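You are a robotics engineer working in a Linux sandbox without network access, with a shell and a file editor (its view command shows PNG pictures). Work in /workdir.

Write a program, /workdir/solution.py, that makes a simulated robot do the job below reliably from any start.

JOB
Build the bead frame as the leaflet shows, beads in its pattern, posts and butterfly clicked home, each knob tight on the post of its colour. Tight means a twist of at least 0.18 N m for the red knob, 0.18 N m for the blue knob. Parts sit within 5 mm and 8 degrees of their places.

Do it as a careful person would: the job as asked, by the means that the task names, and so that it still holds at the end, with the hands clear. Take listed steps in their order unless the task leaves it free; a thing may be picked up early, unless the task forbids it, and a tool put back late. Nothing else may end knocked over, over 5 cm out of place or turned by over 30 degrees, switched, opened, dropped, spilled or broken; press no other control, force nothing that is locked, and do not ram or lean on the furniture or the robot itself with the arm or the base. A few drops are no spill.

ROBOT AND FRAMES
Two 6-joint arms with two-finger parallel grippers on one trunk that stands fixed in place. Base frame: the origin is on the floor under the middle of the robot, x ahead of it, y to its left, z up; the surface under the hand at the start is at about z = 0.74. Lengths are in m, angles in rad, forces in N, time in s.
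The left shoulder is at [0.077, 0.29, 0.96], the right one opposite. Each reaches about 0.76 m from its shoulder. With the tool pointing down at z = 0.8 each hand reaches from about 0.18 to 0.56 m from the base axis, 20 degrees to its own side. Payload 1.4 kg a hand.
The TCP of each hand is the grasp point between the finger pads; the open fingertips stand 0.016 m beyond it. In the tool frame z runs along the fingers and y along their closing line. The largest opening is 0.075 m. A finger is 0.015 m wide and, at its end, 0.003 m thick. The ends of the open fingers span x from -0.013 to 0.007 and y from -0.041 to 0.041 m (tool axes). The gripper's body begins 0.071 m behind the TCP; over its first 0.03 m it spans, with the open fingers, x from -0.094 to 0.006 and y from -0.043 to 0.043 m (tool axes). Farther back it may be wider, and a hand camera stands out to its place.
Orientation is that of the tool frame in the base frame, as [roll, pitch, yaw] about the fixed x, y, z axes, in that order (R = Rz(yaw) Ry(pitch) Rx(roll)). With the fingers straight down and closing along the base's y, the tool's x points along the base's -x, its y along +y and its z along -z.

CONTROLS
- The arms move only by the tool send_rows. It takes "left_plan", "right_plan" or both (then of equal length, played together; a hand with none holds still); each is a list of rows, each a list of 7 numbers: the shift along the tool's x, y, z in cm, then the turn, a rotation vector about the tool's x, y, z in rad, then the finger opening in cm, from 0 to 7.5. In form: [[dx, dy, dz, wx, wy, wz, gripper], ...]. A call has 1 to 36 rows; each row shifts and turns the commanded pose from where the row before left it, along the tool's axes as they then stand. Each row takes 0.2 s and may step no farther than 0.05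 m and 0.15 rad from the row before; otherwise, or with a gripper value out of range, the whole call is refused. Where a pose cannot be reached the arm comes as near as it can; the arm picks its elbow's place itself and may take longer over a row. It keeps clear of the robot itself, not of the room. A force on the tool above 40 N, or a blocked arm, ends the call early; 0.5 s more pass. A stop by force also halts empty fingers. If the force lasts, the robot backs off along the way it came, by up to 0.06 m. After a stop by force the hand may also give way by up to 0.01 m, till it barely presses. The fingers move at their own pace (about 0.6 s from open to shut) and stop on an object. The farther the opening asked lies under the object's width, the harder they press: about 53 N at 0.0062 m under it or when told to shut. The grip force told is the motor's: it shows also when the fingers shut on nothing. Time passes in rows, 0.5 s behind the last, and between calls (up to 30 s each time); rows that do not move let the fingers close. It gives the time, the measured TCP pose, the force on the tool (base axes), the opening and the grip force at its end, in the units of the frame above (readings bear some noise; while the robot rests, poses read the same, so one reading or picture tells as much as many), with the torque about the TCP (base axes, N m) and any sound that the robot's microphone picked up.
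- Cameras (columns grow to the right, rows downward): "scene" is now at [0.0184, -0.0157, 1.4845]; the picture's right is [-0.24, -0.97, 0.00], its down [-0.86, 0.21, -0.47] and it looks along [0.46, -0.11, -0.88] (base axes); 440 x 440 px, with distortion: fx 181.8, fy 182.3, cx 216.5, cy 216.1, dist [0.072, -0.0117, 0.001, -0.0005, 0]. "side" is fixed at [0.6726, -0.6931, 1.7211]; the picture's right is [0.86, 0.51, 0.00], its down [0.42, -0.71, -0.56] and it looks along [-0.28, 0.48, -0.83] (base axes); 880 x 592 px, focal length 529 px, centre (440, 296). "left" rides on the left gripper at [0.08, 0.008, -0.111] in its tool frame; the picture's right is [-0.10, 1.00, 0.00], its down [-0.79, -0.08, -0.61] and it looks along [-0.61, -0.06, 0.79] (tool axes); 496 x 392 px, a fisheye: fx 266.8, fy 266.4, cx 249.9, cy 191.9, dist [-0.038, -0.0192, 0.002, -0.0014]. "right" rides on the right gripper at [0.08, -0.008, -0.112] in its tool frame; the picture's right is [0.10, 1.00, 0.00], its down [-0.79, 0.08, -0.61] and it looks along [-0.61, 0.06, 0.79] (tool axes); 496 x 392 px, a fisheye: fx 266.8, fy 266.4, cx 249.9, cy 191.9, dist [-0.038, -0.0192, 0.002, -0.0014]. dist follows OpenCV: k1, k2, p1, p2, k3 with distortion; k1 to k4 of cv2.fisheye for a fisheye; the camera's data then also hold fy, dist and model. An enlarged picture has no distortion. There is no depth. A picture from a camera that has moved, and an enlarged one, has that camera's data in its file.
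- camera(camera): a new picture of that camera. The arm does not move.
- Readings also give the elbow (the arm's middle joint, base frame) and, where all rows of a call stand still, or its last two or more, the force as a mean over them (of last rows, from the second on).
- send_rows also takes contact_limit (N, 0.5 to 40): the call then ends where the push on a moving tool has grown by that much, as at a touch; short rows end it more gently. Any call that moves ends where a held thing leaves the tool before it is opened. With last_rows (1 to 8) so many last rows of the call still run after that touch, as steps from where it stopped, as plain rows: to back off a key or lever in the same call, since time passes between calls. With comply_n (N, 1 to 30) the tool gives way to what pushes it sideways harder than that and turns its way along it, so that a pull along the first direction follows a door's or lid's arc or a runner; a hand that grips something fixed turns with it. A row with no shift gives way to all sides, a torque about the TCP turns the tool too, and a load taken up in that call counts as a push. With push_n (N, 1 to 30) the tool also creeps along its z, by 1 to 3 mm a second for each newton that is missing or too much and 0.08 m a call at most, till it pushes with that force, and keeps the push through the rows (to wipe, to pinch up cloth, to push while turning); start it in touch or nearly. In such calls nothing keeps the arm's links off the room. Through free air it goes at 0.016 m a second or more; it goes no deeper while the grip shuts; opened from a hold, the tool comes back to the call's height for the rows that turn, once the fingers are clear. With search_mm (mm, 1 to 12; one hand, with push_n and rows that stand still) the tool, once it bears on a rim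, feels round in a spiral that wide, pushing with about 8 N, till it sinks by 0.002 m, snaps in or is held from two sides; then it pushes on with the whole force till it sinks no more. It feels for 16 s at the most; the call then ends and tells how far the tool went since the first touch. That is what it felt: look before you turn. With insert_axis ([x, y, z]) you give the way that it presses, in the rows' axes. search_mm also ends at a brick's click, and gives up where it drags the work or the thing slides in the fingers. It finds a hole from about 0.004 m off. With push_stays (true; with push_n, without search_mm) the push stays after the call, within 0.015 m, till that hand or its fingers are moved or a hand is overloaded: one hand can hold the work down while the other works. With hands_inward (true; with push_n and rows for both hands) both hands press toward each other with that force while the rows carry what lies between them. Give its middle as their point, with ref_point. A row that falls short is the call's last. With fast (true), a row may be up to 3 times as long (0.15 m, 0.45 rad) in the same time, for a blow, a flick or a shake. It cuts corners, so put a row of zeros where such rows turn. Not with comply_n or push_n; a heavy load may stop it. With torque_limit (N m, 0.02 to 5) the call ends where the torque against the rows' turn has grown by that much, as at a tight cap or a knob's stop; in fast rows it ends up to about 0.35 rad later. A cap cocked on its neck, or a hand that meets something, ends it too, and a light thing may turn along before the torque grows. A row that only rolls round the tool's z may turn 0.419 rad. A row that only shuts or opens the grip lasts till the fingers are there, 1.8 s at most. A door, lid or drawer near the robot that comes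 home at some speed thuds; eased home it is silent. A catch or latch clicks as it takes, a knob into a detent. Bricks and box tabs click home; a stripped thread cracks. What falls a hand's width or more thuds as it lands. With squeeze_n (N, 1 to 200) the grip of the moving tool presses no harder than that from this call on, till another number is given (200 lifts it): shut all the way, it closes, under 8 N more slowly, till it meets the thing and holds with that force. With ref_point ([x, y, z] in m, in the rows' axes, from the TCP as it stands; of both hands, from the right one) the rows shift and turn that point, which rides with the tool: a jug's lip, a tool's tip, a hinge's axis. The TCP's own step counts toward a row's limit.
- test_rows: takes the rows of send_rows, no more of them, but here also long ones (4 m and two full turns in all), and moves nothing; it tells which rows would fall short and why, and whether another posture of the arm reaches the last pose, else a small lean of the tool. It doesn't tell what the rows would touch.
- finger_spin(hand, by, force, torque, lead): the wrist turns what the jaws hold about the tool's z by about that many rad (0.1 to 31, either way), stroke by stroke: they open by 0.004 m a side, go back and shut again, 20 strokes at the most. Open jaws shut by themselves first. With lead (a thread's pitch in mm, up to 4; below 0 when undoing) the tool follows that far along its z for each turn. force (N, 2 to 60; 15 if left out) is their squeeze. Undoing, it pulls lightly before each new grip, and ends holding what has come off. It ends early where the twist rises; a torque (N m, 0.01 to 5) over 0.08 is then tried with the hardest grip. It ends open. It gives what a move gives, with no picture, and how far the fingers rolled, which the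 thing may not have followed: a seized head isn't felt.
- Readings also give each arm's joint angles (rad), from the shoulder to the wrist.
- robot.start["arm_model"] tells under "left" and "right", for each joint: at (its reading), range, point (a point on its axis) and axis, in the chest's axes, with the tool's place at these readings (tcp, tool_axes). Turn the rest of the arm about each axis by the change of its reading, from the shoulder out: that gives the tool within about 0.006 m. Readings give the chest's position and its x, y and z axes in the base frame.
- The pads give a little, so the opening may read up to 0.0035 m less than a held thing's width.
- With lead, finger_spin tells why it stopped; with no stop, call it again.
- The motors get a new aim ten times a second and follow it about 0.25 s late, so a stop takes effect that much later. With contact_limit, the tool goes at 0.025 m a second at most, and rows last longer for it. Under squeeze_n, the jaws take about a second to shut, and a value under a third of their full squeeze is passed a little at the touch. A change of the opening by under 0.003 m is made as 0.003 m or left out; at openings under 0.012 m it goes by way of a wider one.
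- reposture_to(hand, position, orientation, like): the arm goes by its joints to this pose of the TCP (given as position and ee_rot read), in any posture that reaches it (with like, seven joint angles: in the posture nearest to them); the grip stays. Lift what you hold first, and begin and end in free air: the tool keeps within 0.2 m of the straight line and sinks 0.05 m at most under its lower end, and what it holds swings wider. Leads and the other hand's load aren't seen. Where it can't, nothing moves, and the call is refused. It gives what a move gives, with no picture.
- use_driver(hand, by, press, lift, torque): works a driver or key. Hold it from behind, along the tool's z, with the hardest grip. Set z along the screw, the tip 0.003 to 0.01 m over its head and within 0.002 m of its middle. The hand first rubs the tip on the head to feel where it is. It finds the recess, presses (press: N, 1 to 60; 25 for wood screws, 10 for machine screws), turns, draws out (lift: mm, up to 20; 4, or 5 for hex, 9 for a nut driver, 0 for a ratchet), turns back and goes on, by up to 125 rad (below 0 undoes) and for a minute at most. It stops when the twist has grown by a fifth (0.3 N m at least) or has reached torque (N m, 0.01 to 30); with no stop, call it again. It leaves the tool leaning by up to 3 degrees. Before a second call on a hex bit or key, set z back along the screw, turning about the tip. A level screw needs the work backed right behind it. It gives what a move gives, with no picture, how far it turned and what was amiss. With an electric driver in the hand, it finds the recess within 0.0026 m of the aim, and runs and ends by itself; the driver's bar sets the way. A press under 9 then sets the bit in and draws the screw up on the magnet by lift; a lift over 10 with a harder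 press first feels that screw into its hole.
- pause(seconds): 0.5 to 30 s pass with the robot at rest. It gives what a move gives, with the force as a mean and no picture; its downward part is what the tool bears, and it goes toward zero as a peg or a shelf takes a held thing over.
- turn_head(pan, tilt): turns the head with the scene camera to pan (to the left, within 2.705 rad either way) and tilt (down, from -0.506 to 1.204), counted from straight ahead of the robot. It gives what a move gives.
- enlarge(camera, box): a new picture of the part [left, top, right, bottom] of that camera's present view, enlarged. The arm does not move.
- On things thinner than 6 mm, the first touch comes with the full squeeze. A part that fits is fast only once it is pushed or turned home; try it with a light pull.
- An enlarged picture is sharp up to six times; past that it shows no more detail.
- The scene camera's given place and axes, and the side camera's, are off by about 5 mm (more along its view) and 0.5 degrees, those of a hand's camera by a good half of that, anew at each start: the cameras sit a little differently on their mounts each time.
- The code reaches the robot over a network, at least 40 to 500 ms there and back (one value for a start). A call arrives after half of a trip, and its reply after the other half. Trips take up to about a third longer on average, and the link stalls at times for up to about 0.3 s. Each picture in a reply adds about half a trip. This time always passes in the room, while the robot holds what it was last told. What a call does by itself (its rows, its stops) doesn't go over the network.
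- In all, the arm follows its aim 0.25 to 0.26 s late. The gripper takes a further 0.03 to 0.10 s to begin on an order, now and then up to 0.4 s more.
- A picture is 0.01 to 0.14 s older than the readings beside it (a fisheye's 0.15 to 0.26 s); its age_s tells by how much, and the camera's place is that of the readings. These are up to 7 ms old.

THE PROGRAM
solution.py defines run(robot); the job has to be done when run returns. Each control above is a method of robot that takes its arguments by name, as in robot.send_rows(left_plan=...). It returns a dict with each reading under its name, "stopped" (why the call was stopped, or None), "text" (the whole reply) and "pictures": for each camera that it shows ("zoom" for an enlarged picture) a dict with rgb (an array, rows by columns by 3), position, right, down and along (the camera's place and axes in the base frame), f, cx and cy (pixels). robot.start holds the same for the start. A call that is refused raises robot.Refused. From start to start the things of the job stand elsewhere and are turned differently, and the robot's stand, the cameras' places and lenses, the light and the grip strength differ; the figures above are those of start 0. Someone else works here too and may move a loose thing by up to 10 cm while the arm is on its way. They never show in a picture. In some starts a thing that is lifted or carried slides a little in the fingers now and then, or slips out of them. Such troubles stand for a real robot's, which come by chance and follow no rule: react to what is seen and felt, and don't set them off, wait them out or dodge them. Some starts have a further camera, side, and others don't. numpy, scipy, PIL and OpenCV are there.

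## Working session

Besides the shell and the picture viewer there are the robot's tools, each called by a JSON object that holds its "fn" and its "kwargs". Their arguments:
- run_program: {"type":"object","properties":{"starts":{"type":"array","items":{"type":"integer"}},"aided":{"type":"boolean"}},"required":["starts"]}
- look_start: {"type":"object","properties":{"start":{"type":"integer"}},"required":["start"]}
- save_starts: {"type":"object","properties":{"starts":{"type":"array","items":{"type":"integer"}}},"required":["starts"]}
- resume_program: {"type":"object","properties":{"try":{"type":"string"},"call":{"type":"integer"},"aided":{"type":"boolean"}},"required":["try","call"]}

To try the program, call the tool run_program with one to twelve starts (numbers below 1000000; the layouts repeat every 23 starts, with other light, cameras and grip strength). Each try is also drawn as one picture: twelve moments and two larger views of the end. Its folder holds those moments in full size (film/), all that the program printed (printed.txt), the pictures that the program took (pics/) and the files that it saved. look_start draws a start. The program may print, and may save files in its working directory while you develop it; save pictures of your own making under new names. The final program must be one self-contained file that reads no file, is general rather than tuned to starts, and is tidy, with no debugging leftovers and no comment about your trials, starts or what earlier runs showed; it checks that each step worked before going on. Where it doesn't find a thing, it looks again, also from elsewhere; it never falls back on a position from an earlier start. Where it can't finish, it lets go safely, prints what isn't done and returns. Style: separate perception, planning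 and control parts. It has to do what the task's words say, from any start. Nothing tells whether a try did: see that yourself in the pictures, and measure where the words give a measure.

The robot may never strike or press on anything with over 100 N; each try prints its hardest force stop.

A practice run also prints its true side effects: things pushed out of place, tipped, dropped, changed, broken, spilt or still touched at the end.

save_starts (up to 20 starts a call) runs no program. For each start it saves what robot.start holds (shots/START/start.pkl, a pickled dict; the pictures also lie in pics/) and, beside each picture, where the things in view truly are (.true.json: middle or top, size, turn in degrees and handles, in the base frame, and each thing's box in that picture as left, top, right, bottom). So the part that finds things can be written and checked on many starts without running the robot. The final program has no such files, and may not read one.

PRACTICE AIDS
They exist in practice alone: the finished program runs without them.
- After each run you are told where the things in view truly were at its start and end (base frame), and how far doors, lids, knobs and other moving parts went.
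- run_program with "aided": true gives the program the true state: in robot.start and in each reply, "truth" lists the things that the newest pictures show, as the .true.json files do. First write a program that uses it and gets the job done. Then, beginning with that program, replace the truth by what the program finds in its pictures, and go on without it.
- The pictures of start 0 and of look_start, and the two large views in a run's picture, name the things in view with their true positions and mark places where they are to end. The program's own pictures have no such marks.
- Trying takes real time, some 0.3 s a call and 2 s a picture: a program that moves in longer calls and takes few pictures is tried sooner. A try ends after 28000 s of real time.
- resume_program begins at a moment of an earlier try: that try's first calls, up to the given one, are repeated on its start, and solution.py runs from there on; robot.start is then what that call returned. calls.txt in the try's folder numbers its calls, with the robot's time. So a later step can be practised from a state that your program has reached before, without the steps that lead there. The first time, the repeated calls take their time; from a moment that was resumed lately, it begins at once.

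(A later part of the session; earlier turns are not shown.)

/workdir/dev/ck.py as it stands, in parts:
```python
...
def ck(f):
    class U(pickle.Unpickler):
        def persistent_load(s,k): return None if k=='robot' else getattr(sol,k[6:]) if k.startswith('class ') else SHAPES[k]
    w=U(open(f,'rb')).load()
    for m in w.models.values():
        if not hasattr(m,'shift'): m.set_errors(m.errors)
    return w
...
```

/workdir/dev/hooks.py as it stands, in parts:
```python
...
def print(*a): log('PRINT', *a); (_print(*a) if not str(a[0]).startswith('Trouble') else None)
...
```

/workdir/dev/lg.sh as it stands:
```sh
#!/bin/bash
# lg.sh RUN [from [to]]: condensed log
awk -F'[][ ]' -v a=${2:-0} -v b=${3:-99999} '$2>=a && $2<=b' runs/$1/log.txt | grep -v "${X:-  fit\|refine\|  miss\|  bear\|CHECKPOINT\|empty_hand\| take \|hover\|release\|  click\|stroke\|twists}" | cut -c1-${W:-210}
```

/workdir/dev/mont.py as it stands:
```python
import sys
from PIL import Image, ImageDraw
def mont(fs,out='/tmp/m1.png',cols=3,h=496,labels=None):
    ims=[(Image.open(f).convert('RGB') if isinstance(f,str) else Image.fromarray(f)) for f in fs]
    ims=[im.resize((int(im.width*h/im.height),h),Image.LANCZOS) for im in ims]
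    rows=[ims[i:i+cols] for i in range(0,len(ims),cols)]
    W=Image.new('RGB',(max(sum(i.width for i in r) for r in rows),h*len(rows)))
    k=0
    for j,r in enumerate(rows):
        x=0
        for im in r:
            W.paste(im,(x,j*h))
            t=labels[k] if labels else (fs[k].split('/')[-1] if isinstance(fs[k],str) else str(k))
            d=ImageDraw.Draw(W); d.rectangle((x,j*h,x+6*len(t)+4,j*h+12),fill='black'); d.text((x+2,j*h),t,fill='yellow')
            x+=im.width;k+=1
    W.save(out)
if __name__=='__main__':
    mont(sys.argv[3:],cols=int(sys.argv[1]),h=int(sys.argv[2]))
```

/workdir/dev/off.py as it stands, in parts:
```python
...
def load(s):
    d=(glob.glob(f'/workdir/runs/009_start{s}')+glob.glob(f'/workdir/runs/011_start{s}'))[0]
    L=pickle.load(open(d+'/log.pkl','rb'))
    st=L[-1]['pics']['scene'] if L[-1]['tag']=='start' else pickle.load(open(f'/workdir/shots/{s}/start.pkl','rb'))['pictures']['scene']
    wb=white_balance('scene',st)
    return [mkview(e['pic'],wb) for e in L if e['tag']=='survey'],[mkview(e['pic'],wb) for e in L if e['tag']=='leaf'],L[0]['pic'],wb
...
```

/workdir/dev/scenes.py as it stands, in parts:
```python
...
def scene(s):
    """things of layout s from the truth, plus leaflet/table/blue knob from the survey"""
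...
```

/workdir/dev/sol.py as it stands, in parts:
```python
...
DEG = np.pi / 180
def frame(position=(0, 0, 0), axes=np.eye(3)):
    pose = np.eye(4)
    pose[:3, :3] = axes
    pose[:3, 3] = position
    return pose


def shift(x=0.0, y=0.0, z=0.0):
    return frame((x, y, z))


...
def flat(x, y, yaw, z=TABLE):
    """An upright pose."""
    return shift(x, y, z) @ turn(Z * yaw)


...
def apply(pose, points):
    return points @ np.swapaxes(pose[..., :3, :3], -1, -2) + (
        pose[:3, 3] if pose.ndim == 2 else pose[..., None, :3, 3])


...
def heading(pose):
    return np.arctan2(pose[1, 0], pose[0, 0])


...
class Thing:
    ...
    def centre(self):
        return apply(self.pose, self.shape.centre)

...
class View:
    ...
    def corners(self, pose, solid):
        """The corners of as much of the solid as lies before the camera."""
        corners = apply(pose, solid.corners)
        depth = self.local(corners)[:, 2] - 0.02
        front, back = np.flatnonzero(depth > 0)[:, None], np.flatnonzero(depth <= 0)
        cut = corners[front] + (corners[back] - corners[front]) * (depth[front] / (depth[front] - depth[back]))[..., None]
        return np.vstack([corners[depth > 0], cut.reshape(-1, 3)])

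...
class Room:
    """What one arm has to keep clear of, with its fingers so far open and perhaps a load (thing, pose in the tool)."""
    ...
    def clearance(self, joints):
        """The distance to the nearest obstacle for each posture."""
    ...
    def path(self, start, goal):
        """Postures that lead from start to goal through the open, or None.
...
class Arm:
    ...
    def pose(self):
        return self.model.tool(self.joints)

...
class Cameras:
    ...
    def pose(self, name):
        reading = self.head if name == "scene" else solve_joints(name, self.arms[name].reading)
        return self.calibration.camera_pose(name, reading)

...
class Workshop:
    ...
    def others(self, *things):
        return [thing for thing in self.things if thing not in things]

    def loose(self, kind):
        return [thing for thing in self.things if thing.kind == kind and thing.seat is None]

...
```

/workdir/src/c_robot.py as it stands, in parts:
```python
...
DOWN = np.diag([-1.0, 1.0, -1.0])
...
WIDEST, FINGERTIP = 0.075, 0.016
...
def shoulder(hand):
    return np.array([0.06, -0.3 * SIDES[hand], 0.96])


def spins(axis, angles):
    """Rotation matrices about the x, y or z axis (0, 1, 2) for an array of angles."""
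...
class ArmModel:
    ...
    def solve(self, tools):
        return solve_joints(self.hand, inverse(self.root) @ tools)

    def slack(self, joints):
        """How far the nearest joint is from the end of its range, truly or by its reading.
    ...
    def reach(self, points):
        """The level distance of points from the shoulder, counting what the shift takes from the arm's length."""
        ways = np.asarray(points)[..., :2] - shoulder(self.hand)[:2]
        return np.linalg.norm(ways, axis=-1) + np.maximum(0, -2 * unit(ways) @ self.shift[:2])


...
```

```bash
cd /workdir && X=CHECKP W=200 dev/lg.sh 040_start127 1172 1232; X=CHECKP W=200 dev/lg.sh 040_start127 827 1160 | grep "stroke\|twists\|call" | cut -c1-150; cd runs; python3 ../dev/mont.py 5 300 $(ls 040_start127/f1{17,18,19}*knob.jpg 040_start127/f12{0,1,2}*knob.jpg | head -10) 040_start130/f1194_blueknob.jpg 040_start130/f1207_blueknob.jpg 040_start130/f1222_blueknob.jpg 040_start116/f0633_drum.jpg 040_start116/f0639_drum.jpg
```

```text
[1172 1383s] put_down right 
[1176 1394s]   fit blue knob 1 (-1.0 -0.4 0.2 | -0.1 -0.2 0.0) sup 0.76 mer 0.70 n 124
[1176 1394s]   fit blue knob 1 (-3.4 -1.3 0.2 | -1.0 4.1 -0.0) sup 0.75 mer 0.71 n 135
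[1176 1394s]   fit blue knob 1 (-7.2 -2.5 -0.9 | -5.7 19.7 0.0) sup 0.69 mer 0.68 n 138
[1185 1404s]   fit blue knob 1 (-0.8 0.9 -1.4 | -0.1 0.0 -14.1) sup 0.80 mer 0.76 n 147
[1185 1404s]   fit blue knob 1 (-0.5 1.0 -1.5 | -0.0 -0.0 -14.4) sup 0.79 mer 0.75 n 145
[1185 1404s]   plan left blue knob [0.379 0.221 0.749] slant 0 cost 2.5 to [0.342 0.103 0.938]
[1185 1404s] take left
[1191 1422s]   fit blue knob 1 (1.5 3.4 0.3 | 0.1 0.0 -0.8) sup 0.96 mer 0.95 n 159
[1194 1424s]   fit blue knob 1 (0.0 0.0 0.0 | 0.0 0.0 0.0) sup 0.00 mer 0.00 n 159
[1194 1424s]   fit blue knob 1 (10.8 41.5 2.3 | -0.0 0.0 0.0) sup 0.00 mer 0.00 n 49
[1194 1424s] PRINT Trouble: the blue knob is not where it was seen.
[1194 1424s] recover
[1195 1426s] look_again
[1204 1429s]   fit base 1 (0.5 0.5 0.7 | 0.0 0.2 -0.0) sup 0.78 mer 0.77 n 628
[1204 1429s]   gone [('blue knob', [0.381, 0.224, 0.751])] new [('blue knob', [0.299, 0.223, 0.758], 90, np.float64(0.78))] missing [] base [ 0.3501 -0.0315] 93.2
[1204 1429s] BUILD 16 blue knob
[1204 1429s] empty_hand
[1204 1429s]   plan left blue knob [0.299 0.223 0.758] slant 20 cost 2.3 to [0.389 0.28  0.758]
[1204 1429s] take left
[1208 1454s]   fit blue knob 1 (3.2 2.7 -2.9 | -8.6 -12.4 -2.3) sup 0.76 mer 0.76 n 170
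[1208 1454s]   fit blue knob 1 (3.3 2.6 -3.0 | -8.6 -12.5 -2.5) sup 0.75 mer 0.75 n 170
[1211 1456s]   fit blue knob 1 (-0.3 -0.2 -3.6 | -8.7 -12.3 1.6) sup 0.61 mer 0.60 n 168
[1211 1456s]   fit blue knob 1 (-1.3 -6.0 -8.9 | -0.1 -0.0 -13.1) sup 0.71 mer 0.67 n 162
[1217 1465s] put_down left 
[1220 1469s]   fit blue knob 1 (-0.3 0.9 0.6 | 15.1 1.1 -0.5) sup 0.55 mer 0.56 n 140
[1220 1469s]   fit blue knob 1 (9.2 -1.1 -10.4 | 15.0 -4.5 0.4) sup 0.56 mer 0.54 n 111
[1220 1469s]   fit blue knob 1 (7.5 -0.1 -11.0 | 14.9 -18.0 2.3) sup 0.62 mer 0.59 n 122
[1228 1480s]   fit blue knob 1 (2.9 -1.5 -4.9 | 15.0 -0.2 -0.8) sup 0.79 mer 0.79 n 151
[1228 1480s]   fit blue knob 1 (3.8 -1.7 -5.7 | 15.1 -0.1 -0.6) sup 0.76 mer 0.78 n 152
[1228 1480s]   plan left blue knob [0.403 0.278 0.753] slant 0 cost 2.2 to [0.389 0.28  0.758]
[1228 1480s] take left
[1231 1488s]   fit blue knob 1 (-1.2 2.2 -1.1 | 15.1 -0.3 -1.1) sup 0.37 mer 0.37 n 162
[1231 1488s]   fit blue knob 1 (-1.0 2.4 -1.8 | 15.0 -0.5 -1.9) sup 0.38 mer 0.39 n 162
[1231 1488s] PRINT Trouble: the blue knob is not where it was seen.
[1231 1488s] recover
[1232 1490s] look_again
[856 1008s]   stroke 7.5 False 0.08
[862 1020s]   stroke 5.69 False 0.03
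[863 1029s]   call send_rows right {'torque_limit': 0.4, 'push_n': 3} F [-4.6, -0.8, -1.4] w 0.0315 stopped in row 29 (right hand): the torque grew by
[869 1038s]   stroke 5.07 True -0.11
[901 1066s]   twists [ 0.    0.09  0.06  0.06  0.05 -0.01  0.03  0.01  0.05  0.01  0.02  0.05  0.03  0.03  0.05  0.02  0.01  0.02  0.06  0.06  0.05  0
[906 1077s]   stroke 4.5 False -0.11
[912 1096s]   stroke 3.58 False 0.04
[918 1114s]   stroke 2.89 False 0.11
[951 1143s]   twists [ 0.    0.05  0.05  0.01  0.01  0.05  0.   -0.01  0.05  0.02  0.09  0.   -0.01  0.04  0.05  0.05  0.05  0.01  0.05 -0.01  0.01  0
[957 1154s]   stroke 2.03 False 0.11
[990 1183s]   twists [ 0.    0.01  0.04  0.05  0.02  0.05  0.06  0.03  0.04  0.03  0.01  0.03  0.05  0.01  0.04  0.04  0.06  0.02  0.   -0.01  0.04  0
[996 1194s]   stroke 0.94 False 0.11
[1028 1222s]   twists [ 0.    0.01  0.06  0.06  0.05  0.07  0.01  0.05  0.03  0.06  0.07  0.04  0.03  0.02  0.04  0.03  0.03  0.06  0.07  0.02  0.05  
[1034 1234s]   stroke 0.52 False 0.11
[1066 1262s]   twists [ 0.    0.07  0.02  0.02  0.02  0.04  0.05  0.04  0.07  0.01  0.06  0.02  0.01  0.08  0.06  0.    0.08  0.04  0.03  0.   -0.01  
[1071 1273s]   stroke -0.18 False 0.11
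[1103 1300s]   twists [0.   0.08 0.02 0.06 0.04 0.04 0.03 0.03 0.02 0.02 0.09 0.06 0.06 0.07 0.07 0.09 0.06 0.03 0.03 0.01 0.04 0.07 0.01 0.03 0.02 0.
[1109 1312s]   stroke -0.84 False 0.11
[1141 1339s]   twists [ 0.    0.02  0.06  0.04  0.04  0.05  0.1  -0.01 -0.01 -0.02  0.    0.06  0.02  0.06  0.05  0.01  0.07  0.05  0.04  0.11  0.05  
[1147 1351s]   stroke -1.5 False 0.11
[1153 1356s]   twists [0.   0.12 0.22 0.24 0.37 0.28 0.46]
```

View /tmp/m1.png

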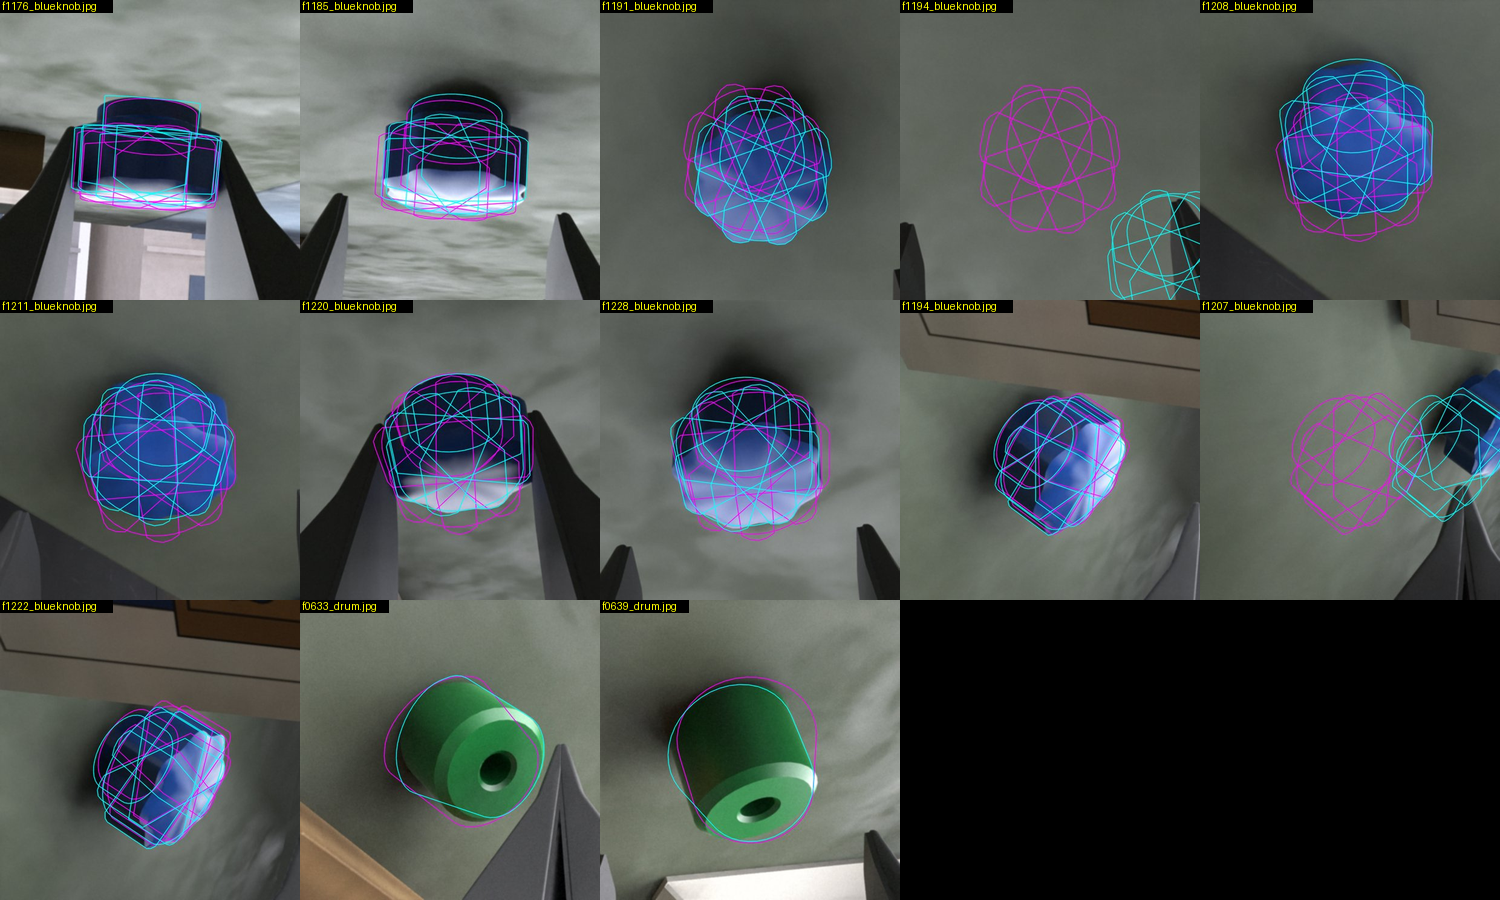

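```bash
cd /workdir/dev && cat scenes.py | head -50; cat > t30.py <<'EOF'
from ck import *
from scenes import scene
for s in (116,119,120,124,126,127,130,132):
    f=sorted(glob.glob(f'/workdir/runs/040_start{s}/ck*.pkl'))[3];w=ck(f);L=w.loose('leaflet')[0]
    T=[t for t in scene(s%23)[0] if t.kind=='leaflet'][0]
    print(s,'seen',w.leaflet_seen[:2,3].round(3),round(heading(w.leaflet_seen)/DEG,1),'now',L.pose[:2,3].round(3),round(heading(L.pose)/DEG,1),'scene',T.pose[:2,3].round(3),round(heading(T.pose)/DEG,1))
EOF
PYTHONPATH=.:$PYTHONPATH python3 t30.py; python3 -c "
import json,glob
for f in glob.glob('/workdir/shots/15/pics/*scene*true.json')+glob.glob('/workdir/shots/15/*.true.json'):
    d=json.load(open(f)); d=d if isinstance(d,list) else d.get('things',d)
    for t in d:
        if 'leaf' in t['name'] or 'knob' in t['name']: print(t)
"
```

```text
from off import *
NAMES={'frame base':'base','wooden rod':'rod','ball bead':'ball','cube bead':'cube','drum bead':'drum','top rail':'rail','red post':'red post','red knob':'red knob'}
def scene(s):
    """things of layout s from the truth, plus leaflet/table/blue knob from the survey"""
    found,table,pat=pickle.load(open(f'/tmp/scene{s}.pkl','rb'))
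    T=[Thing(k,p) for k,p in found if k in('leaflet','blue knob')]
    for t in truth(s):
        T.append(Thing(NAMES[t['name']],flat(*t['centre'][:2],t['yaw']*DEG,t['foot_top_z'][0])))
    rods=[t for t in T if t.kind=='rod']
    if len(rods)==3:
        c=np.mean([r.pose[:3,3] for r in rods],0);d=rods[0].pose[:3,3]-rods[1].pose[:3,3]
        T.append(Thing('stand',flat(c[0],c[1],np.arctan2(d[1],d[0]))))
    for p in [t for t in T if t.kind=='red post']:
        S=flat(*p.pose[:2,3],heading(p.pose))@shift(0.08)
        T+=[Thing('stand',S),Thing('blue post',S@shift(-0.018,0,0.008)),Thing('butterfly',S@shift(0.06,0,STAND_TOP-PEG))]
    for k,n in KIT.items():
        if sum(t.kind==k for t in T)<n:
            T=[t for t in T if t.kind!=k]+[Thing(kk,p) for kk,p in found if kk==k]
    return T,table
116 seen [ 0.673 -0.031] -0.1 now [ 0.68  -0.032] -0.3 scene [ 0.686 -0.039] -1.0
119 seen [ 0.654 -0.155] 8.4 now [ 0.672 -0.155] 8.5 scene [ 0.661 -0.163] 8.2
120 seen [ 0.678 -0.149] -3.9 now [ 0.685 -0.153] -3.9 scene [ 0.677 -0.153] -4.2
124 seen [ 0.638 -0.205] 3.4 now [ 0.629 -0.199] 3.6 scene [ 0.639 -0.199] 3.8
126 seen [0.675 0.001] -6.5 now [0.668 0.006] -6.5 scene [0.68  0.012] -6.6
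127 seen [ 0.646 -0.272] 3.5 now [ 0.642 -0.263] 3.5 scene [ 0.647 -0.276] 3.1
130 seen [ 0.676 -0.14 ] 11.0 now [ 0.665 -0.146] 11.0 scene [ 0.667 -0.145] 10.9
132 seen [ 0.664 -0.136] 4.4 now [ 0.646 -0.126] 4.6 scene [ 0.659 -0.126] 4.7
{'name': 'red knob', 'centre': [0.482, -0.404, 0.75], 'size': [0.035, 0.035, 0.021], 'yaw': -30.0, 'tilt': 0, 'foot_top_z': [0.74, 0.761], 'box': [291, 210, 300, 218]}
```

```bash
cd /workdir/dev && cat > t31.py <<'EOF'
from ck import *
w=ck('/workdir/runs/040_start130/ck1190.pkl');t=w.loose('blue knob')[0];m=w.models['right']
print(t.centre,m.reach(t.centre),m.errors[:6]/DEG,m.shift)
for o in w.others(t):
    if np.linalg.norm(o.centre-t.centre)<.3: print(o.kind,o.centre.round(3),round(heading(o.pose)/DEG))
room=Room(m,w.others(t),0.0);corners=apply(t.pose,t.shape.corners)-t.centre;az=np.arctan2(*(t.centre-shoulder('right'))[1::-1])
for hook in (0.009,0.003,0):
  for roll in (90,-90,0):
    o=[]
    for slant in np.arange(44,80,4)*DEG:
        outward,slope=flat(0,0,az)[:3,0],83*DEG-slant
        rim=corners[np.argmax(corners@(outward*np.sin(slope)+Z*np.cos(slope)))]
        start=t.centre+outward*(rim@outward+hook/np.tan(slope))+Z*(rim[2]+0.003-max(hook,0.005))
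        tool=frame(start,spins(2,az)@spins(1,-slant)@DOWN@spins(2,roll*DEG))@shift(z=-FINGERTIP)
        j=m.solve(tool[None]);o.append(f'{slant/DEG:.0f}:{m.slack(j)[0]:.2f}/{room.clearance(j)[0]*1000:.0f}')
    print(hook,roll,*o)
EOF
PYTHONPATH=.:$PYTHONPATH python3 t31.py; sed -n '/^class ArmModel/,$p' ../src/c_robot.py; for s in 126 119 132; do grep " rake " ../runs/040_start$s/log.txt; done
```

```text
[ 0.7447 -0.3989  0.7505] 0.71992940990068 [ 0.5267 -0.1705 -0.1892 -3.3577  2.2504 -1.9209] [-0.0133  0.0059  0.0016]
leaflet [ 0.758 -0.128  0.871] 11
butterfly [ 0.568 -0.474  0.788] 87
stand [ 0.572 -0.409  0.755] 87
0.009 90 44:-0.17/-8 48:-0.48/-11 52:-1.04/-8 56:-0.75/-6 60:-0.45/-5 64:-0.40/-10 68:-0.63/-19 72:-0.88/-22 76:-0.17/-25
0.009 -90 44:-0.17/-41 48:-0.48/-41 52:-1.04/-41 56:-0.66/-42 60:-0.39/-42 64:-0.36/-41 68:-0.56/-41 72:-0.88/-41 76:-0.17/-40
0.009 0 44:-0.17/-3 48:-0.17/-8 52:-0.17/-9 56:-0.17/-5 60:-0.71/-13 64:-1.00/-23 68:-1.04/-34 72:-0.68/-44 76:-0.17/-50
0.003 90 44:-0.17/-7 48:-1.07/-3 52:-0.43/1 56:-0.12/5 60:0.03/-3 64:0.12/-12 68:0.15/-20 72:0.11/-26 76:-0.08/-26
0.003 -90 44:-0.17/-40 48:-1.07/-42 52:-0.38/-42 56:-0.09/-40 60:0.06/-41 64:0.14/-38 68:0.17/-36 72:0.13/-35 76:-0.05/-39
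0.003 0 44:-0.17/-3 48:-0.17/-6 52:-0.17/-5 56:-0.97/-12 60:-0.51/-9 64:-0.15/-19 68:0.00/-30 72:0.06/-40 76:-0.03/-49
0 90 44:-0.61/-5 48:-1.03/1 52:-0.22/6 56:0.03/3 60:0.17/-7 64:0.26/-17 68:0.32/-26 72:0.35/-31 76:0.35/-30
0 -90 44:-0.61/-41 48:-0.85/-42 52:-0.18/-40 56:0.06/-38 60:0.20/-35 64:0.29/-30 68:0.34/-25 72:0.37/-23 76:0.37/-22
0 0 44:-0.17/-3 48:-0.17/-6 52:-0.48/-5 56:-1.08/-12 60:-0.19/-12 64:0.07/-19 68:0.22/-30 72:0.32/-40 76:0.38/-49
class ArmModel:
    """The true arm, and how it differs from its readings.

    The errors are the joints' offsets and bending, the camera's mount, a shift of the tool and a tilt of the
    arm's root. The shift acts through the joints, and counts from what makes the readings right in the home posture.
    """

    EXPECTED = np.r_[np.zeros(6), 0.0015, 0.0025, 0.006, np.zeros(11)]
    DOUBT = np.r_[0.01, 0.015, 0.015, 0.045, 0.03, 0.045, 0.001, 0.0015, 0.003,
                  [0.0025] * 3, [0.004] * 3, [0.002] * 3, 0.01, 0.01]

    def __init__(self, hand, mount):
        self.hand, self.given_mount = hand, mount
        self.set_errors(self.EXPECTED)

    def set_errors(self, errors):
        self.errors, self.mount = errors, nudged(self.given_mount, errors[9:15])
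        self.root = frame(shoulder(self.hand)) @ turn(np.r_[errors[18:], 0]) @ frame(-shoulder(self.hand))
        self.shift = errors[15:18] + (forward(self.hand, HOME)[0] - self.tool(self.bent(HOME)))[:3, 3]

    def bent(self, read):
        joints = read + self.errors[:6]
        joints[..., 1:4] += self.errors[6:9] * gravity_torques(self.hand, read)
        return joints

    def true_joints(self, read):
        joints = self.bent(read)
        return joints + joint_rates(self.hand, joints, self.shift)

    def rough_reading(self, joints):
        return solve_joints(self.hand, frame(-self.shift) @ forward(self.hand, joints)[0]) - self.errors[:6]

    def reading(self, joints):
        """The tool poses that are read in these true postures."""
        read = self.rough_reading(joints)
        for _ in range(10):
            read[..., 2] = np.maximum(read[..., 2], STRAIGHT + 0.15)
            read = read + 0.8 * (joints - self.true_joints(read))
        return forward(self.hand, read)[0]

    def tool(self, joints):
        return self.root @ forward(self.hand, joints)[0]

    def solve(self, tools):
        return solve_joints(self.hand, inverse(self.root) @ tools)

    def slack(self, joints):
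        """How far the nearest joint is from the end of its range, truly or by its reading.

        A shift toward the shoulder keeps the true elbow from getting straight.
        """
        read = self.rough_reading(joints)
        elbow = 3.4 * (read[..., 2] + self.errors[2] - STRAIGHT - 0.707 * (joints[..., 2] - STRAIGHT)) - 0.1
        margins = np.minimum(np.minimum(joints, read) - JOINT_RANGE[:, 0], JOINT_RANGE[:, 1] - np.maximum(joints, read))
        return np.minimum(margins.min(-1), np.minimum(elbow, read[..., 2] - STRAIGHT - 0.17))

    def reach(self, points):
        """The level distance of points from the shoulder, counting what the shift takes from the arm's length."""
        ways = np.asarray(points)[..., :2] - shoulder(self.hand)[:2]
        return np.linalg.norm(ways, axis=-1) + np.maximum(0, -2 * unit(ways) @ self.shift[:2])


FINGER = [(0.006, 0.016, 0.003), (-0.008, 0.016, 0.003), (0.006, -0.008, 0.006), (-0.028, -0.008, 0.006),
          (0.006, -0.035, 0.017), (-0.050, -0.035, 0.017), (0.006, -0.052, 0.029), (-0.075, -0.052, 0.029),
          (0.006, -0.066, 0.029), (-0.094, -0.066, 0.029), (-0.094, -0.060, 0.029)]      # x, z, thickness
PALM = [block((-0.044, 0, -0.076), (0.100, 0.090, 0.028)),
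        turned([(0.031, -0.17), (0.031, -0.09)], centre=(-0.044, 0, 0), sides=12)]


def gripper_solids(opening):
    """The fingers, the palm and the motor in the tool frame."""
    fingers = []
    for side in (-1, 1):
        for part in (FINGER[:4], FINGER[2:]):
            fingers.append(Solid([(x, side * (opening / 2 + y), z) for x, z, thickness in part for y in (0, thickness)]))
    return fingers + PALM


def camera_solids(hand):
    """The hand's camera and its bracket in the tool frame."""
    y = -0.008 * SIDES[hand]
    return [block((0.03, y / 2, -0.115), (0.09, 0.014, 0.010)), block((0.086, y, -0.116), (0.028, 0.024, 0.028))]


def arm_bodies(model, joints, opening):
    """The links and the gripper of an arm in this posture."""
    points = apply(model.root, np.array(forward(model.hand, joints)[1]))
    bodies = [(model.tool(joints), solid) for solid in gripper_solids(opening) + camera_solids(model.hand)]
        axis, length = unit(b - a), np.linalg.norm(b - a)
        side = unit(np.cross(axis, (1, 2, 3)))
        bodies.append((frame(a, np.c_[side, np.cross(axis, side), axis]), turned([(0.05, -0.04), (0.05, length + 0.04)], sides=8)))
    return bodies


def trunk_bodies(hand):
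    """The platform, the head's pole and this arm's own root."""
    solids = [block((0.03, 0, 0.86), (0.24, 0.85, 0.07)), block((-0.02, 0, 1.2), (0.08, 0.08, 0.7)),
              block(shoulder(hand), (0.10, 0.10, 0.14))]
    return [(np.eye(4), solid) for solid in solids]
[690 1022s]   rake drum [0.739 0.285 0.756] 59 [ 0.0392 -0.001   0.0115]
[962 1348s]   rake red knob [ 0.768 -0.419  0.751] 62 [0.0328 0.0015 0.0075]
```

```bash
cd /workdir/dev && cat t23.py; cat > errs.py <<'EOF'
from ck import *
E={}
for d in sorted(glob.glob('/workdir/runs/0[3-9]*_start*')):
    run=os.path.basename(d)
    F=sorted(glob.glob(d+'/ck*.pkl'))
    if run>'035' and F:
        try: w=ck(F[0])
        except Exception as e: print(run,e);continue
        if len(w.models['left'].errors)==20: E[int(run.split('start')[1])]={h:m.errors for h,m in w.models.items()};print(run,*[(m.errors[:6]/DEG).round(1).tolist()+(m.shift*1000).round().tolist() for m in w.models.values()])
pickle.dump(E,open('/tmp/errs.pkl','wb'))
EOF
PYTHONPATH=.:$PYTHONPATH python3 errs.py
```

```text
from scenes import *
START=pickle.load(open('/workdir/shots/0/start.pkl','rb'))
for sh in (0,-.6,-1):
  models={h:ArmModel(h,inverse(read_pose(START,h))@given_pose(START['pictures'][h])) for h in SIDES}
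  for m in models.values():
    e=ArmModel.EXPECTED.copy();e[3]=sh*4*DEG;m.set_errors(e)
  for s in (1,4,9,11,12,15,17,5):
    things,table=scene(s)
    for t in things:
        r=reaches(models,t.centre).min()
        if t.kind not in('leaflet','stand') and t.kind not in STAND_DEPTH and r>.655:
            oth=[k for k in things if k is not t and k.kind!='rod' and not('knob' in t.kind and 'post' in k.kind)]
            t0=time.time();p=rake(models,t,oth)
            if p:
                T=p[1];tip=apply(T,Z[None]*FINGERTIP)[:,0]
                print(sh,s,t.kind,f'{r:.3f} slant {np.degrees(np.arccos(-T[0,2,2])):.0f} len {np.linalg.norm(tip[0]-tip[-1]):.3f} beyond {np.linalg.norm((tip[0]-t.centre)[:2]):.3f} z {tip[0,2]-TABLE:.3f} slack {models[p[0]].slack(models[p[0]].solve(T)).min():.2f} roll {np.degrees(models[p[0]].solve(T[0])[5]):.0f} {time.time()-t0:.1f}s')
            else: print(sh,s,t.kind,f'{r:.3f} NONE {time.time()-t0:.1f}s')
035_start48 [0.0, -0.0, -0.3, -1.1, 0.6, -0.7, -4.0, -2.0, -1.0] [0.1, 0.2, -0.3, 1.9, 1.2, 0.5, 10.0, 2.0, -3.0]
035_start49 [0.4, -0.1, -0.4, -3.6, 0.5, 1.4, -15.0, 0.0, 3.0] [-0.0, -0.3, -0.2, -5.4, 0.4, -3.1, -23.0, 5.0, 1.0]
035_start59 [-0.0, -0.1, -0.3, -1.2, -1.4, -0.4, -4.0, 4.0, -2.0] [0.6, -0.4, -0.8, -0.2, 1.5, 0.0, -5.0, 0.0, -5.0]
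035_start66 [-0.3, -0.3, 0.3, 1.9, -2.6, 1.7, 13.0, 8.0, -4.0] [0.6, -0.1, 0.0, 0.5, 1.9, 2.0, 6.0, 0.0, 1.0]
036_start24 [-0.1, -0.2, -1.0, 3.1, -0.2, -1.7, 9.0, -2.0, -5.0] [-0.0, -0.4, -0.3, 1.5, -0.2, -0.3, 8.0, 0.0, -4.0]
036_start32 [-0.4, -0.3, -0.3, -2.5, -2.0, 3.1, -10.0, 6.0, 1.0] [0.2, -0.0, -0.3, 2.2, 2.7, 1.7, 9.0, 6.0, -2.0]
036_start34 [0.3, 0.2, -0.1, -3.1, 1.6, -4.5, -13.0, -6.0, 0.0] [0.5, -0.4, -0.3, -0.8, 2.1, -0.1, -2.0, 3.0, -2.0]
037_start32 [-0.4, -0.3, -0.3, -2.5, -2.0, 3.1, -10.0, 6.0, 1.0] [0.2, -0.0, -0.3, 2.2, 2.7, 1.7, 9.0, 6.0, -2.0]
038_start71 [0.2, -0.4, -0.3, -0.9, 0.6, -0.5, -4.0, -1.0, -1.0] [0.2, 0.1, -0.2, 1.9, 1.3, 1.1, 10.0, 1.0, -2.0]
038_start74 [-0.6, -0.5, 0.0, 2.0, -3.2, -1.5, 10.0, 4.0, -3.0] [-0.0, -0.1, -0.1, -0.3, 0.1, 1.2, 1.0, -0.0, -1.0]
038_start76 [-0.4, 0.0, -0.6, 0.5, -0.9, -0.6, 3.0, -1.0, -1.0] [-0.5, 0.4, -0.3, 1.9, -1.4, -0.7, 8.0, -0.0, -4.0]
038_start77 [0.2, -0.6, 0.2, 0.1, -0.4, 0.2, 4.0, 3.0, -1.0] [0.5, 0.4, 0.4, -1.4, 3.1, -4.7, -2.0, 9.0, 3.0]
038_start79 [-0.2, -0.0, -0.4, 0.6, -1.0, -1.8, 3.0, -1.0, -5.0] [0.2, 0.3, -0.4, 6.5, 0.3, 2.1, 26.0, -1.0, -7.0]
038_start80 [0.5, -0.4, -0.1, -2.8, 1.9, -4.6, -11.0, -5.0, -1.0] [0.7, -0.2, -0.2, -0.8, 2.2, -0.3, -2.0, 3.0, -3.0]
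038_start84 [-0.5, -0.6, -0.1, -3.0, -2.5, -4.0, -10.0, 1.0, 3.0] [0.2, -0.5, -0.5, -2.9, 2.3, -2.0, -12.0, 7.0, 0.0]
039_start101 [-0.4, -0.6, -0.7, -2.2, -1.7, 3.3, -9.0, 5.0, -2.0] [0.4, 0.1, -0.4, 2.2, 2.8, 1.5, 9.0, 5.0, -5.0]
039_start103 [0.3, -0.6, -0.2, -2.9, 1.8, -4.7, -11.0, -7.0, 0.0] [0.5, -0.3, -0.3, -0.4, 2.0, -0.1, -1.0, 3.0, -4.0]
039_start104 [-0.4, 0.5, -0.8, 5.1, -1.2, -1.1, 19.0, 0.0, -6.0] [-0.6, -0.0, -0.5, -2.8, -0.9, 1.7, -12.0, 0.0, 2.0]
039_start107 [-0.4, -0.5, -0.2, -2.9, -2.5, -4.0, -10.0, 2.0, 1.0] [0.4, -0.3, -0.1, -3.3, 2.3, -2.0, -13.0, 6.0, 1.0]
040_start116 [-0.1, -0.0, -0.7, 2.8, -0.2, -1.5, 9.0, -1.0, -5.0] [0.1, -0.3, 0.0, 1.3, -0.3, -0.4, 8.0, -1.0, -3.0]
040_start119 [-0.2, 0.1, 0.1, -0.4, -1.9, -3.8, -0.0, 1.0, -1.0] [-0.2, 0.1, -0.0, 4.4, -0.6, -3.1, 21.0, 2.0, -3.0]
040_start120 [-0.7, -0.3, -0.5, 2.4, -3.4, -1.3, 10.0, 5.0, -4.0] [-0.0, -0.3, -0.2, -0.3, 0.2, 1.2, -0.0, 0.0, -2.0]
040_start124 [-0.3, -0.2, -0.3, -2.4, -1.7, 3.6, -10.0, 5.0, 0.0] [0.2, 0.2, -0.0, 1.6, 2.9, 1.7, 8.0, 7.0, 1.0]
040_start126 [0.5, -0.2, 0.0, -3.0, 1.8, -4.6, -12.0, -5.0, 1.0] [0.6, -0.1, 0.1, -1.0, 2.2, -0.2, -2.0, 2.0, -1.0]
040_start127 [-0.5, 0.4, -0.5, 5.0, -1.1, -1.2, 20.0, -1.0, -6.0] [-0.5, 0.2, -0.6, -2.7, -0.8, 1.5, -11.0, -0.0, 1.0]
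040_start130 [-0.3, -0.8, -0.2, -2.9, -2.6, -3.7, -9.0, 3.0, -0.0] [0.5, -0.2, -0.2, -3.4, 2.3, -1.9, -13.0, 6.0, 2.0]
040_start132 [0.1, -0.5, 0.1, 1.1, 0.0, -2.8, 8.0, -1.0, -1.0] [0.3, 0.5, -0.2, -1.1, -0.0, 0.8, -4.0, -3.0, -0.0]
```

```bash
cd /workdir && for s in 116 119 120 124 126 127 130 132; do echo "=== $s"; grep "PRINT\|LEARNED\|stopped\|gone" runs/040_start$s/log.txt | grep -v "gone \[\] new \[\]" | head -9 | cut -c1-200; grep -B1 "snap" runs/040_start$s/log.txt | grep click | awk '{printf "%s ", $4} END {print "<- last force before snap"}'; grep RESULT runs/040_start$s/log.txt | sed 's/.*RESULT//; s/|.*//' | awk '{n=NF; gsub(/\(/,""); if ($(n)^2+$(n-1)^2+$(n-2)^2>6) printf "%s; ", $0} END {print ""}'; done
```

```text
=== 116
[610 840s]   gone [] new [('drum', [0.748, 0.27, 0.761], 90, np.float64(0.51))] missing [] base [0.3315 0.0195] 90.1
[639 902s] PRINT Trouble: the drum is not where it was seen.
[654 930s] PRINT Trouble: the drum is not where it was seen.
[668 960s] PRINT Trouble: the drum is not where it was seen.
[684 986s] PRINT Trouble: the drum is not where it was seen.
[698 1014s] PRINT Trouble: the drum is not where it was seen.
[712 1040s] PRINT Trouble: the drum is not where it was seen.
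[712 1040s] PRINT Giving up: the same step has failed again and again.
[713 1047s] PRINT Not built in: drum, ball, red post, blue post, rail, red knob, blue knob, butterfly.
<- last force before snap
 drum 0.8 -2.0 -3.2 ; 
=== 119
[71 114s]   gone [('drum', [0.739, 0.357, 0.758])] new [('drum', [0.757, 0.366, 0.758], 0, np.float64(1.02))] missing [] base [ 0.5097 -0.037 ] 103.5
[665 900s] PRINT Trouble: the drum does not go over the rod.
[692 935s]   call send_rows left {'push_n': 6, 'search_mm': 6} F [-0.1, 0.3, 1.1] w 0.0404 the left tool went since the first touch: [-0.0026, 0.0018, -0.0664] / stopped in row 5 (left hand): it sank 
[938 1191s] LEARNED [-0.3853  1.0381  2.3714]
[966 1227s] LEARNED [-0.4127  1.113   2.54  ]
[1006 1297s]   call send_rows right {'torque_limit': 0.4, 'push_n': 3} F [1.6, 1.1, 1.5] w 0.0316 stopped in row 4 (right hand): the torque grew by the amount asked; the commanded pose is now the meas
[1058 1367s]   call send_rows right {'torque_limit': 0.4, 'push_n': 3} F [-4.1, 0.1, 0.3] w 0.0315 stopped in row 22 (right hand): the torque grew by the amount asked; the commanded pose is now the me
[1309 1683s]   call send_rows left {'torque_limit': 0.4, 'push_n': 3} F [2.5, -0.4, 1.3] w 0.0315 stopped in row 4 (left hand): the torque grew by the amount asked; the commanded pose is now the measu
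[1569 1987s] PRINT The bead frame is built.
13 13 13 <- last force before snap
 drum -0.0 -1.0 -2.4 ;  ball 1.0 1.5 -1.8 ;  drum 2.7 -4.8 -1.5 ; 
=== 120
[702 981s] LEARNED [-0.0429  0.6976 -1.2555]
[903 1232s] LEARNED [-0.0113 -0.0189  0.0399]
[1199 1682s]   call send_rows right {'torque_limit': 0.4, 'push_n': 3} F [3.8, 4.2, 5.2] w 0.0328 stopped in row 8 (right hand): the torque grew by the amount asked; the commanded pose is now the meas
[1455 2042s] PRINT The bead frame is built.
13 13 17 <- last force before snap
 drum 1.5 1.9 -3.3 ;  ball 1.1 1.4 -2.0 ;  drum 0.6 1.0 -2.5 ; 
=== 124
[76 115s]   gone [('stand', [0.482, -0.548, 0.755])] new [('stand', [0.477, -0.538, 0.755], 0, np.float64(0.66))] missing [] base [ 0.5322 -0.1577] -91.5
[833 1004s] LEARNED [ 3.1008  0.2799 -7.2049]
[841 1010s] PRINT Trouble: the frame is not where it was seen.
[851 1014s] PRINT Trouble: the frame is not to be found.
[861 1027s] PRINT Trouble: the frame is not to be found.
[871 1038s] PRINT Trouble: the frame is not to be found.
[881 1049s] PRINT Trouble: the frame is not to be found.
[891 1060s] PRINT Trouble: the frame is not to be found.
[891 1060s] PRINT Giving up: the same step has failed again and again.
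13 <- last force before snap
 drum -0.5 -2.6 -2.0 ;  ball 1.7 1.7 -1.0 ;  drum 2.5 -0.2 -1.5 ; 
=== 126
[74 130s]   gone [('butterfly', [0.539, -0.545, 0.788])] new [('butterfly', [0.534, -0.532, 0.788], 0, np.float64(0.73))] missing [] base [ 0.5205 -0.0857] -96.3
[150 250s] PRINT Trouble: the drum is not where it was seen.
[160 256s]   gone [('drum', [0.382, -0.149, 0.758])] new [('drum', [0.447, -0.124, 0.758], 0, np.float64(0.9))] missing [] base [ 0.5205 -0.0857] -96.3
[733 1082s]   call send_rows left {'push_n': 6, 'search_mm': 6} F [-1.0, 1.3, 1.2] w 0.0406 the left tool went since the first touch: [-0.0074, 0.0025, -0.0678] / stopped in row 5 (left hand): it sank
[810 1179s] LEARNED [-0.111   1.5464 -2.5698]
[1028 1451s]   call send_rows left {'torque_limit': 0.4, 'push_n': 3} F [4.8, -1.1, 4.6] w 0.0335 stopped in row 6 (left hand): the torque grew by the amount asked; the commanded pose is now the measu
[1299 1871s]   call send_rows right {'torque_limit': 0.4, 'push_n': 3} F [3.3, 3.8, 4.9] w 0.0313 stopped in row 8 (right hand): the torque grew by the amount asked; the commanded pose is now the meas
[1351 1951s]   call send_rows right {'torque_limit': 0.4, 'push_n': 3} F [-3.6, -1.7, -1.1] w 0.0316 stopped in row 24 (right hand): the torque grew by the amount asked; the commanded pose is now the 
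[1571 2239s] PRINT The bead frame is built.
13 13 13 <- last force before snap
 drum 0.7 3.3 -4.1 ;  drum 2.6 -1.8 -1.9 ; 
=== 127
[863 1029s]   call send_rows right {'torque_limit': 0.4, 'push_n': 3} F [-4.6, -0.8, -1.4] w 0.0315 stopped in row 29 (right hand): the torque grew by the amount asked; the commanded pose is now the m
[1194 1424s] PRINT Trouble: the blue knob is not where it was seen.
[1204 1429s]   gone [('blue knob', [0.381, 0.224, 0.751])] new [('blue knob', [0.299, 0.223, 0.758], 90, np.float64(0.78))] missing [] base [ 0.3501 -0.0315] 93.2
[1231 1488s] PRINT Trouble: the blue knob is not where it was seen.
[1336 1632s] PRINT Trouble: no blue knob can be brought to its place.
[1439 1768s] PRINT Trouble: no blue knob can be brought to its place.
[1476 1820s] PRINT Trouble: the blue knob is not where it was seen.
[1587 1955s] PRINT Trouble: no blue knob can be brought to its place.
[1587 1955s] PRINT Giving up: the same step has failed again and again.
9 13 <- last force before snap
 rod 2.0 -0.1 -1.7 ;  drum 2.3 0.7 -3.3 ;  ball 2.6 -0.6 -0.3 ; 
=== 130
[74 116s]   gone [('stand', [0.572, 0.305, 0.755])] new [('stand', [0.56, 0.297, 0.755], 0, np.float64(0.78))] missing [] base [ 0.4707 -0.0753] 89.1
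[323 499s] PRINT Trouble: the rod is not where it was seen.
[384 563s] PRINT Trouble: the rod is not where it was seen.
[879 1133s] LEARNED [ 0.2104 -2.1894  3.9555]
[1207 1564s] PRINT Trouble: the blue knob has not come along.
[1218 1573s]   gone [('blue knob', [0.69, -0.381, 0.751])] new [('blue knob', [0.751, -0.402, 0.75], 0, np.float64(0.85))] missing [] base [0.357 0.003] 92.5
[1235 1604s] PRINT Trouble: the blue knob has not come along.
[1246 1614s]   gone [('blue knob', [0.691, -0.382, 0.751])] new [('blue knob', [0.752, -0.403, 0.75], 0, np.float64(0.88))] missing [] base [0.357 0.003] 92.5
[1246 1614s] PRINT Trouble: no blue knob is within reach.
13 13 <- last force before snap
 drum 0.4 -2.7 -2.8 ;  cube -1.1 2.2 0.1 ;  drum 0.7 -0.2 -4.0 ; 
=== 132
[71 113s]   gone [('butterfly', [0.486, -0.559, 0.788]), ('blue knob', [0.657, -0.47, 0.75])] new [('butterfly', [0.474, -0.541, 0.788], 0, np.float64(0.89)), ('blue knob', [0.642, -0.453, 0.75], 0, n
[679 930s] PRINT Trouble: the drum does not go over the rod.
[767 1079s] PRINT Trouble: the drum does not go over the rod.
[887 1264s] PRINT Trouble: the red post sticks in its stand.
[901 1283s] PRINT Trouble: the red post is not where it was seen.
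[947 1335s] LEARNED [ 1.6608  0.0263 -2.2186]
[1039 1433s] PRINT Trouble: the rail is not where it was seen.
[1359 1880s] PRINT Trouble: the blue knob is not where it was seen.
[1369 1886s]   gone [('blue knob', [0.642, -0.452, 0.75])] new [('blue knob', [0.598, -0.522, 0.75], 0, np.float64(0.96))] missing [] base [ 0.34   -0.0381] -95.0
13 13 17 <- last force before snap
 drum 6.0 -0.0 -1.2 ;  red post 2.6 -0.4 -0.0 ;  red knob 2.3 0.1 1.9 ; 
```

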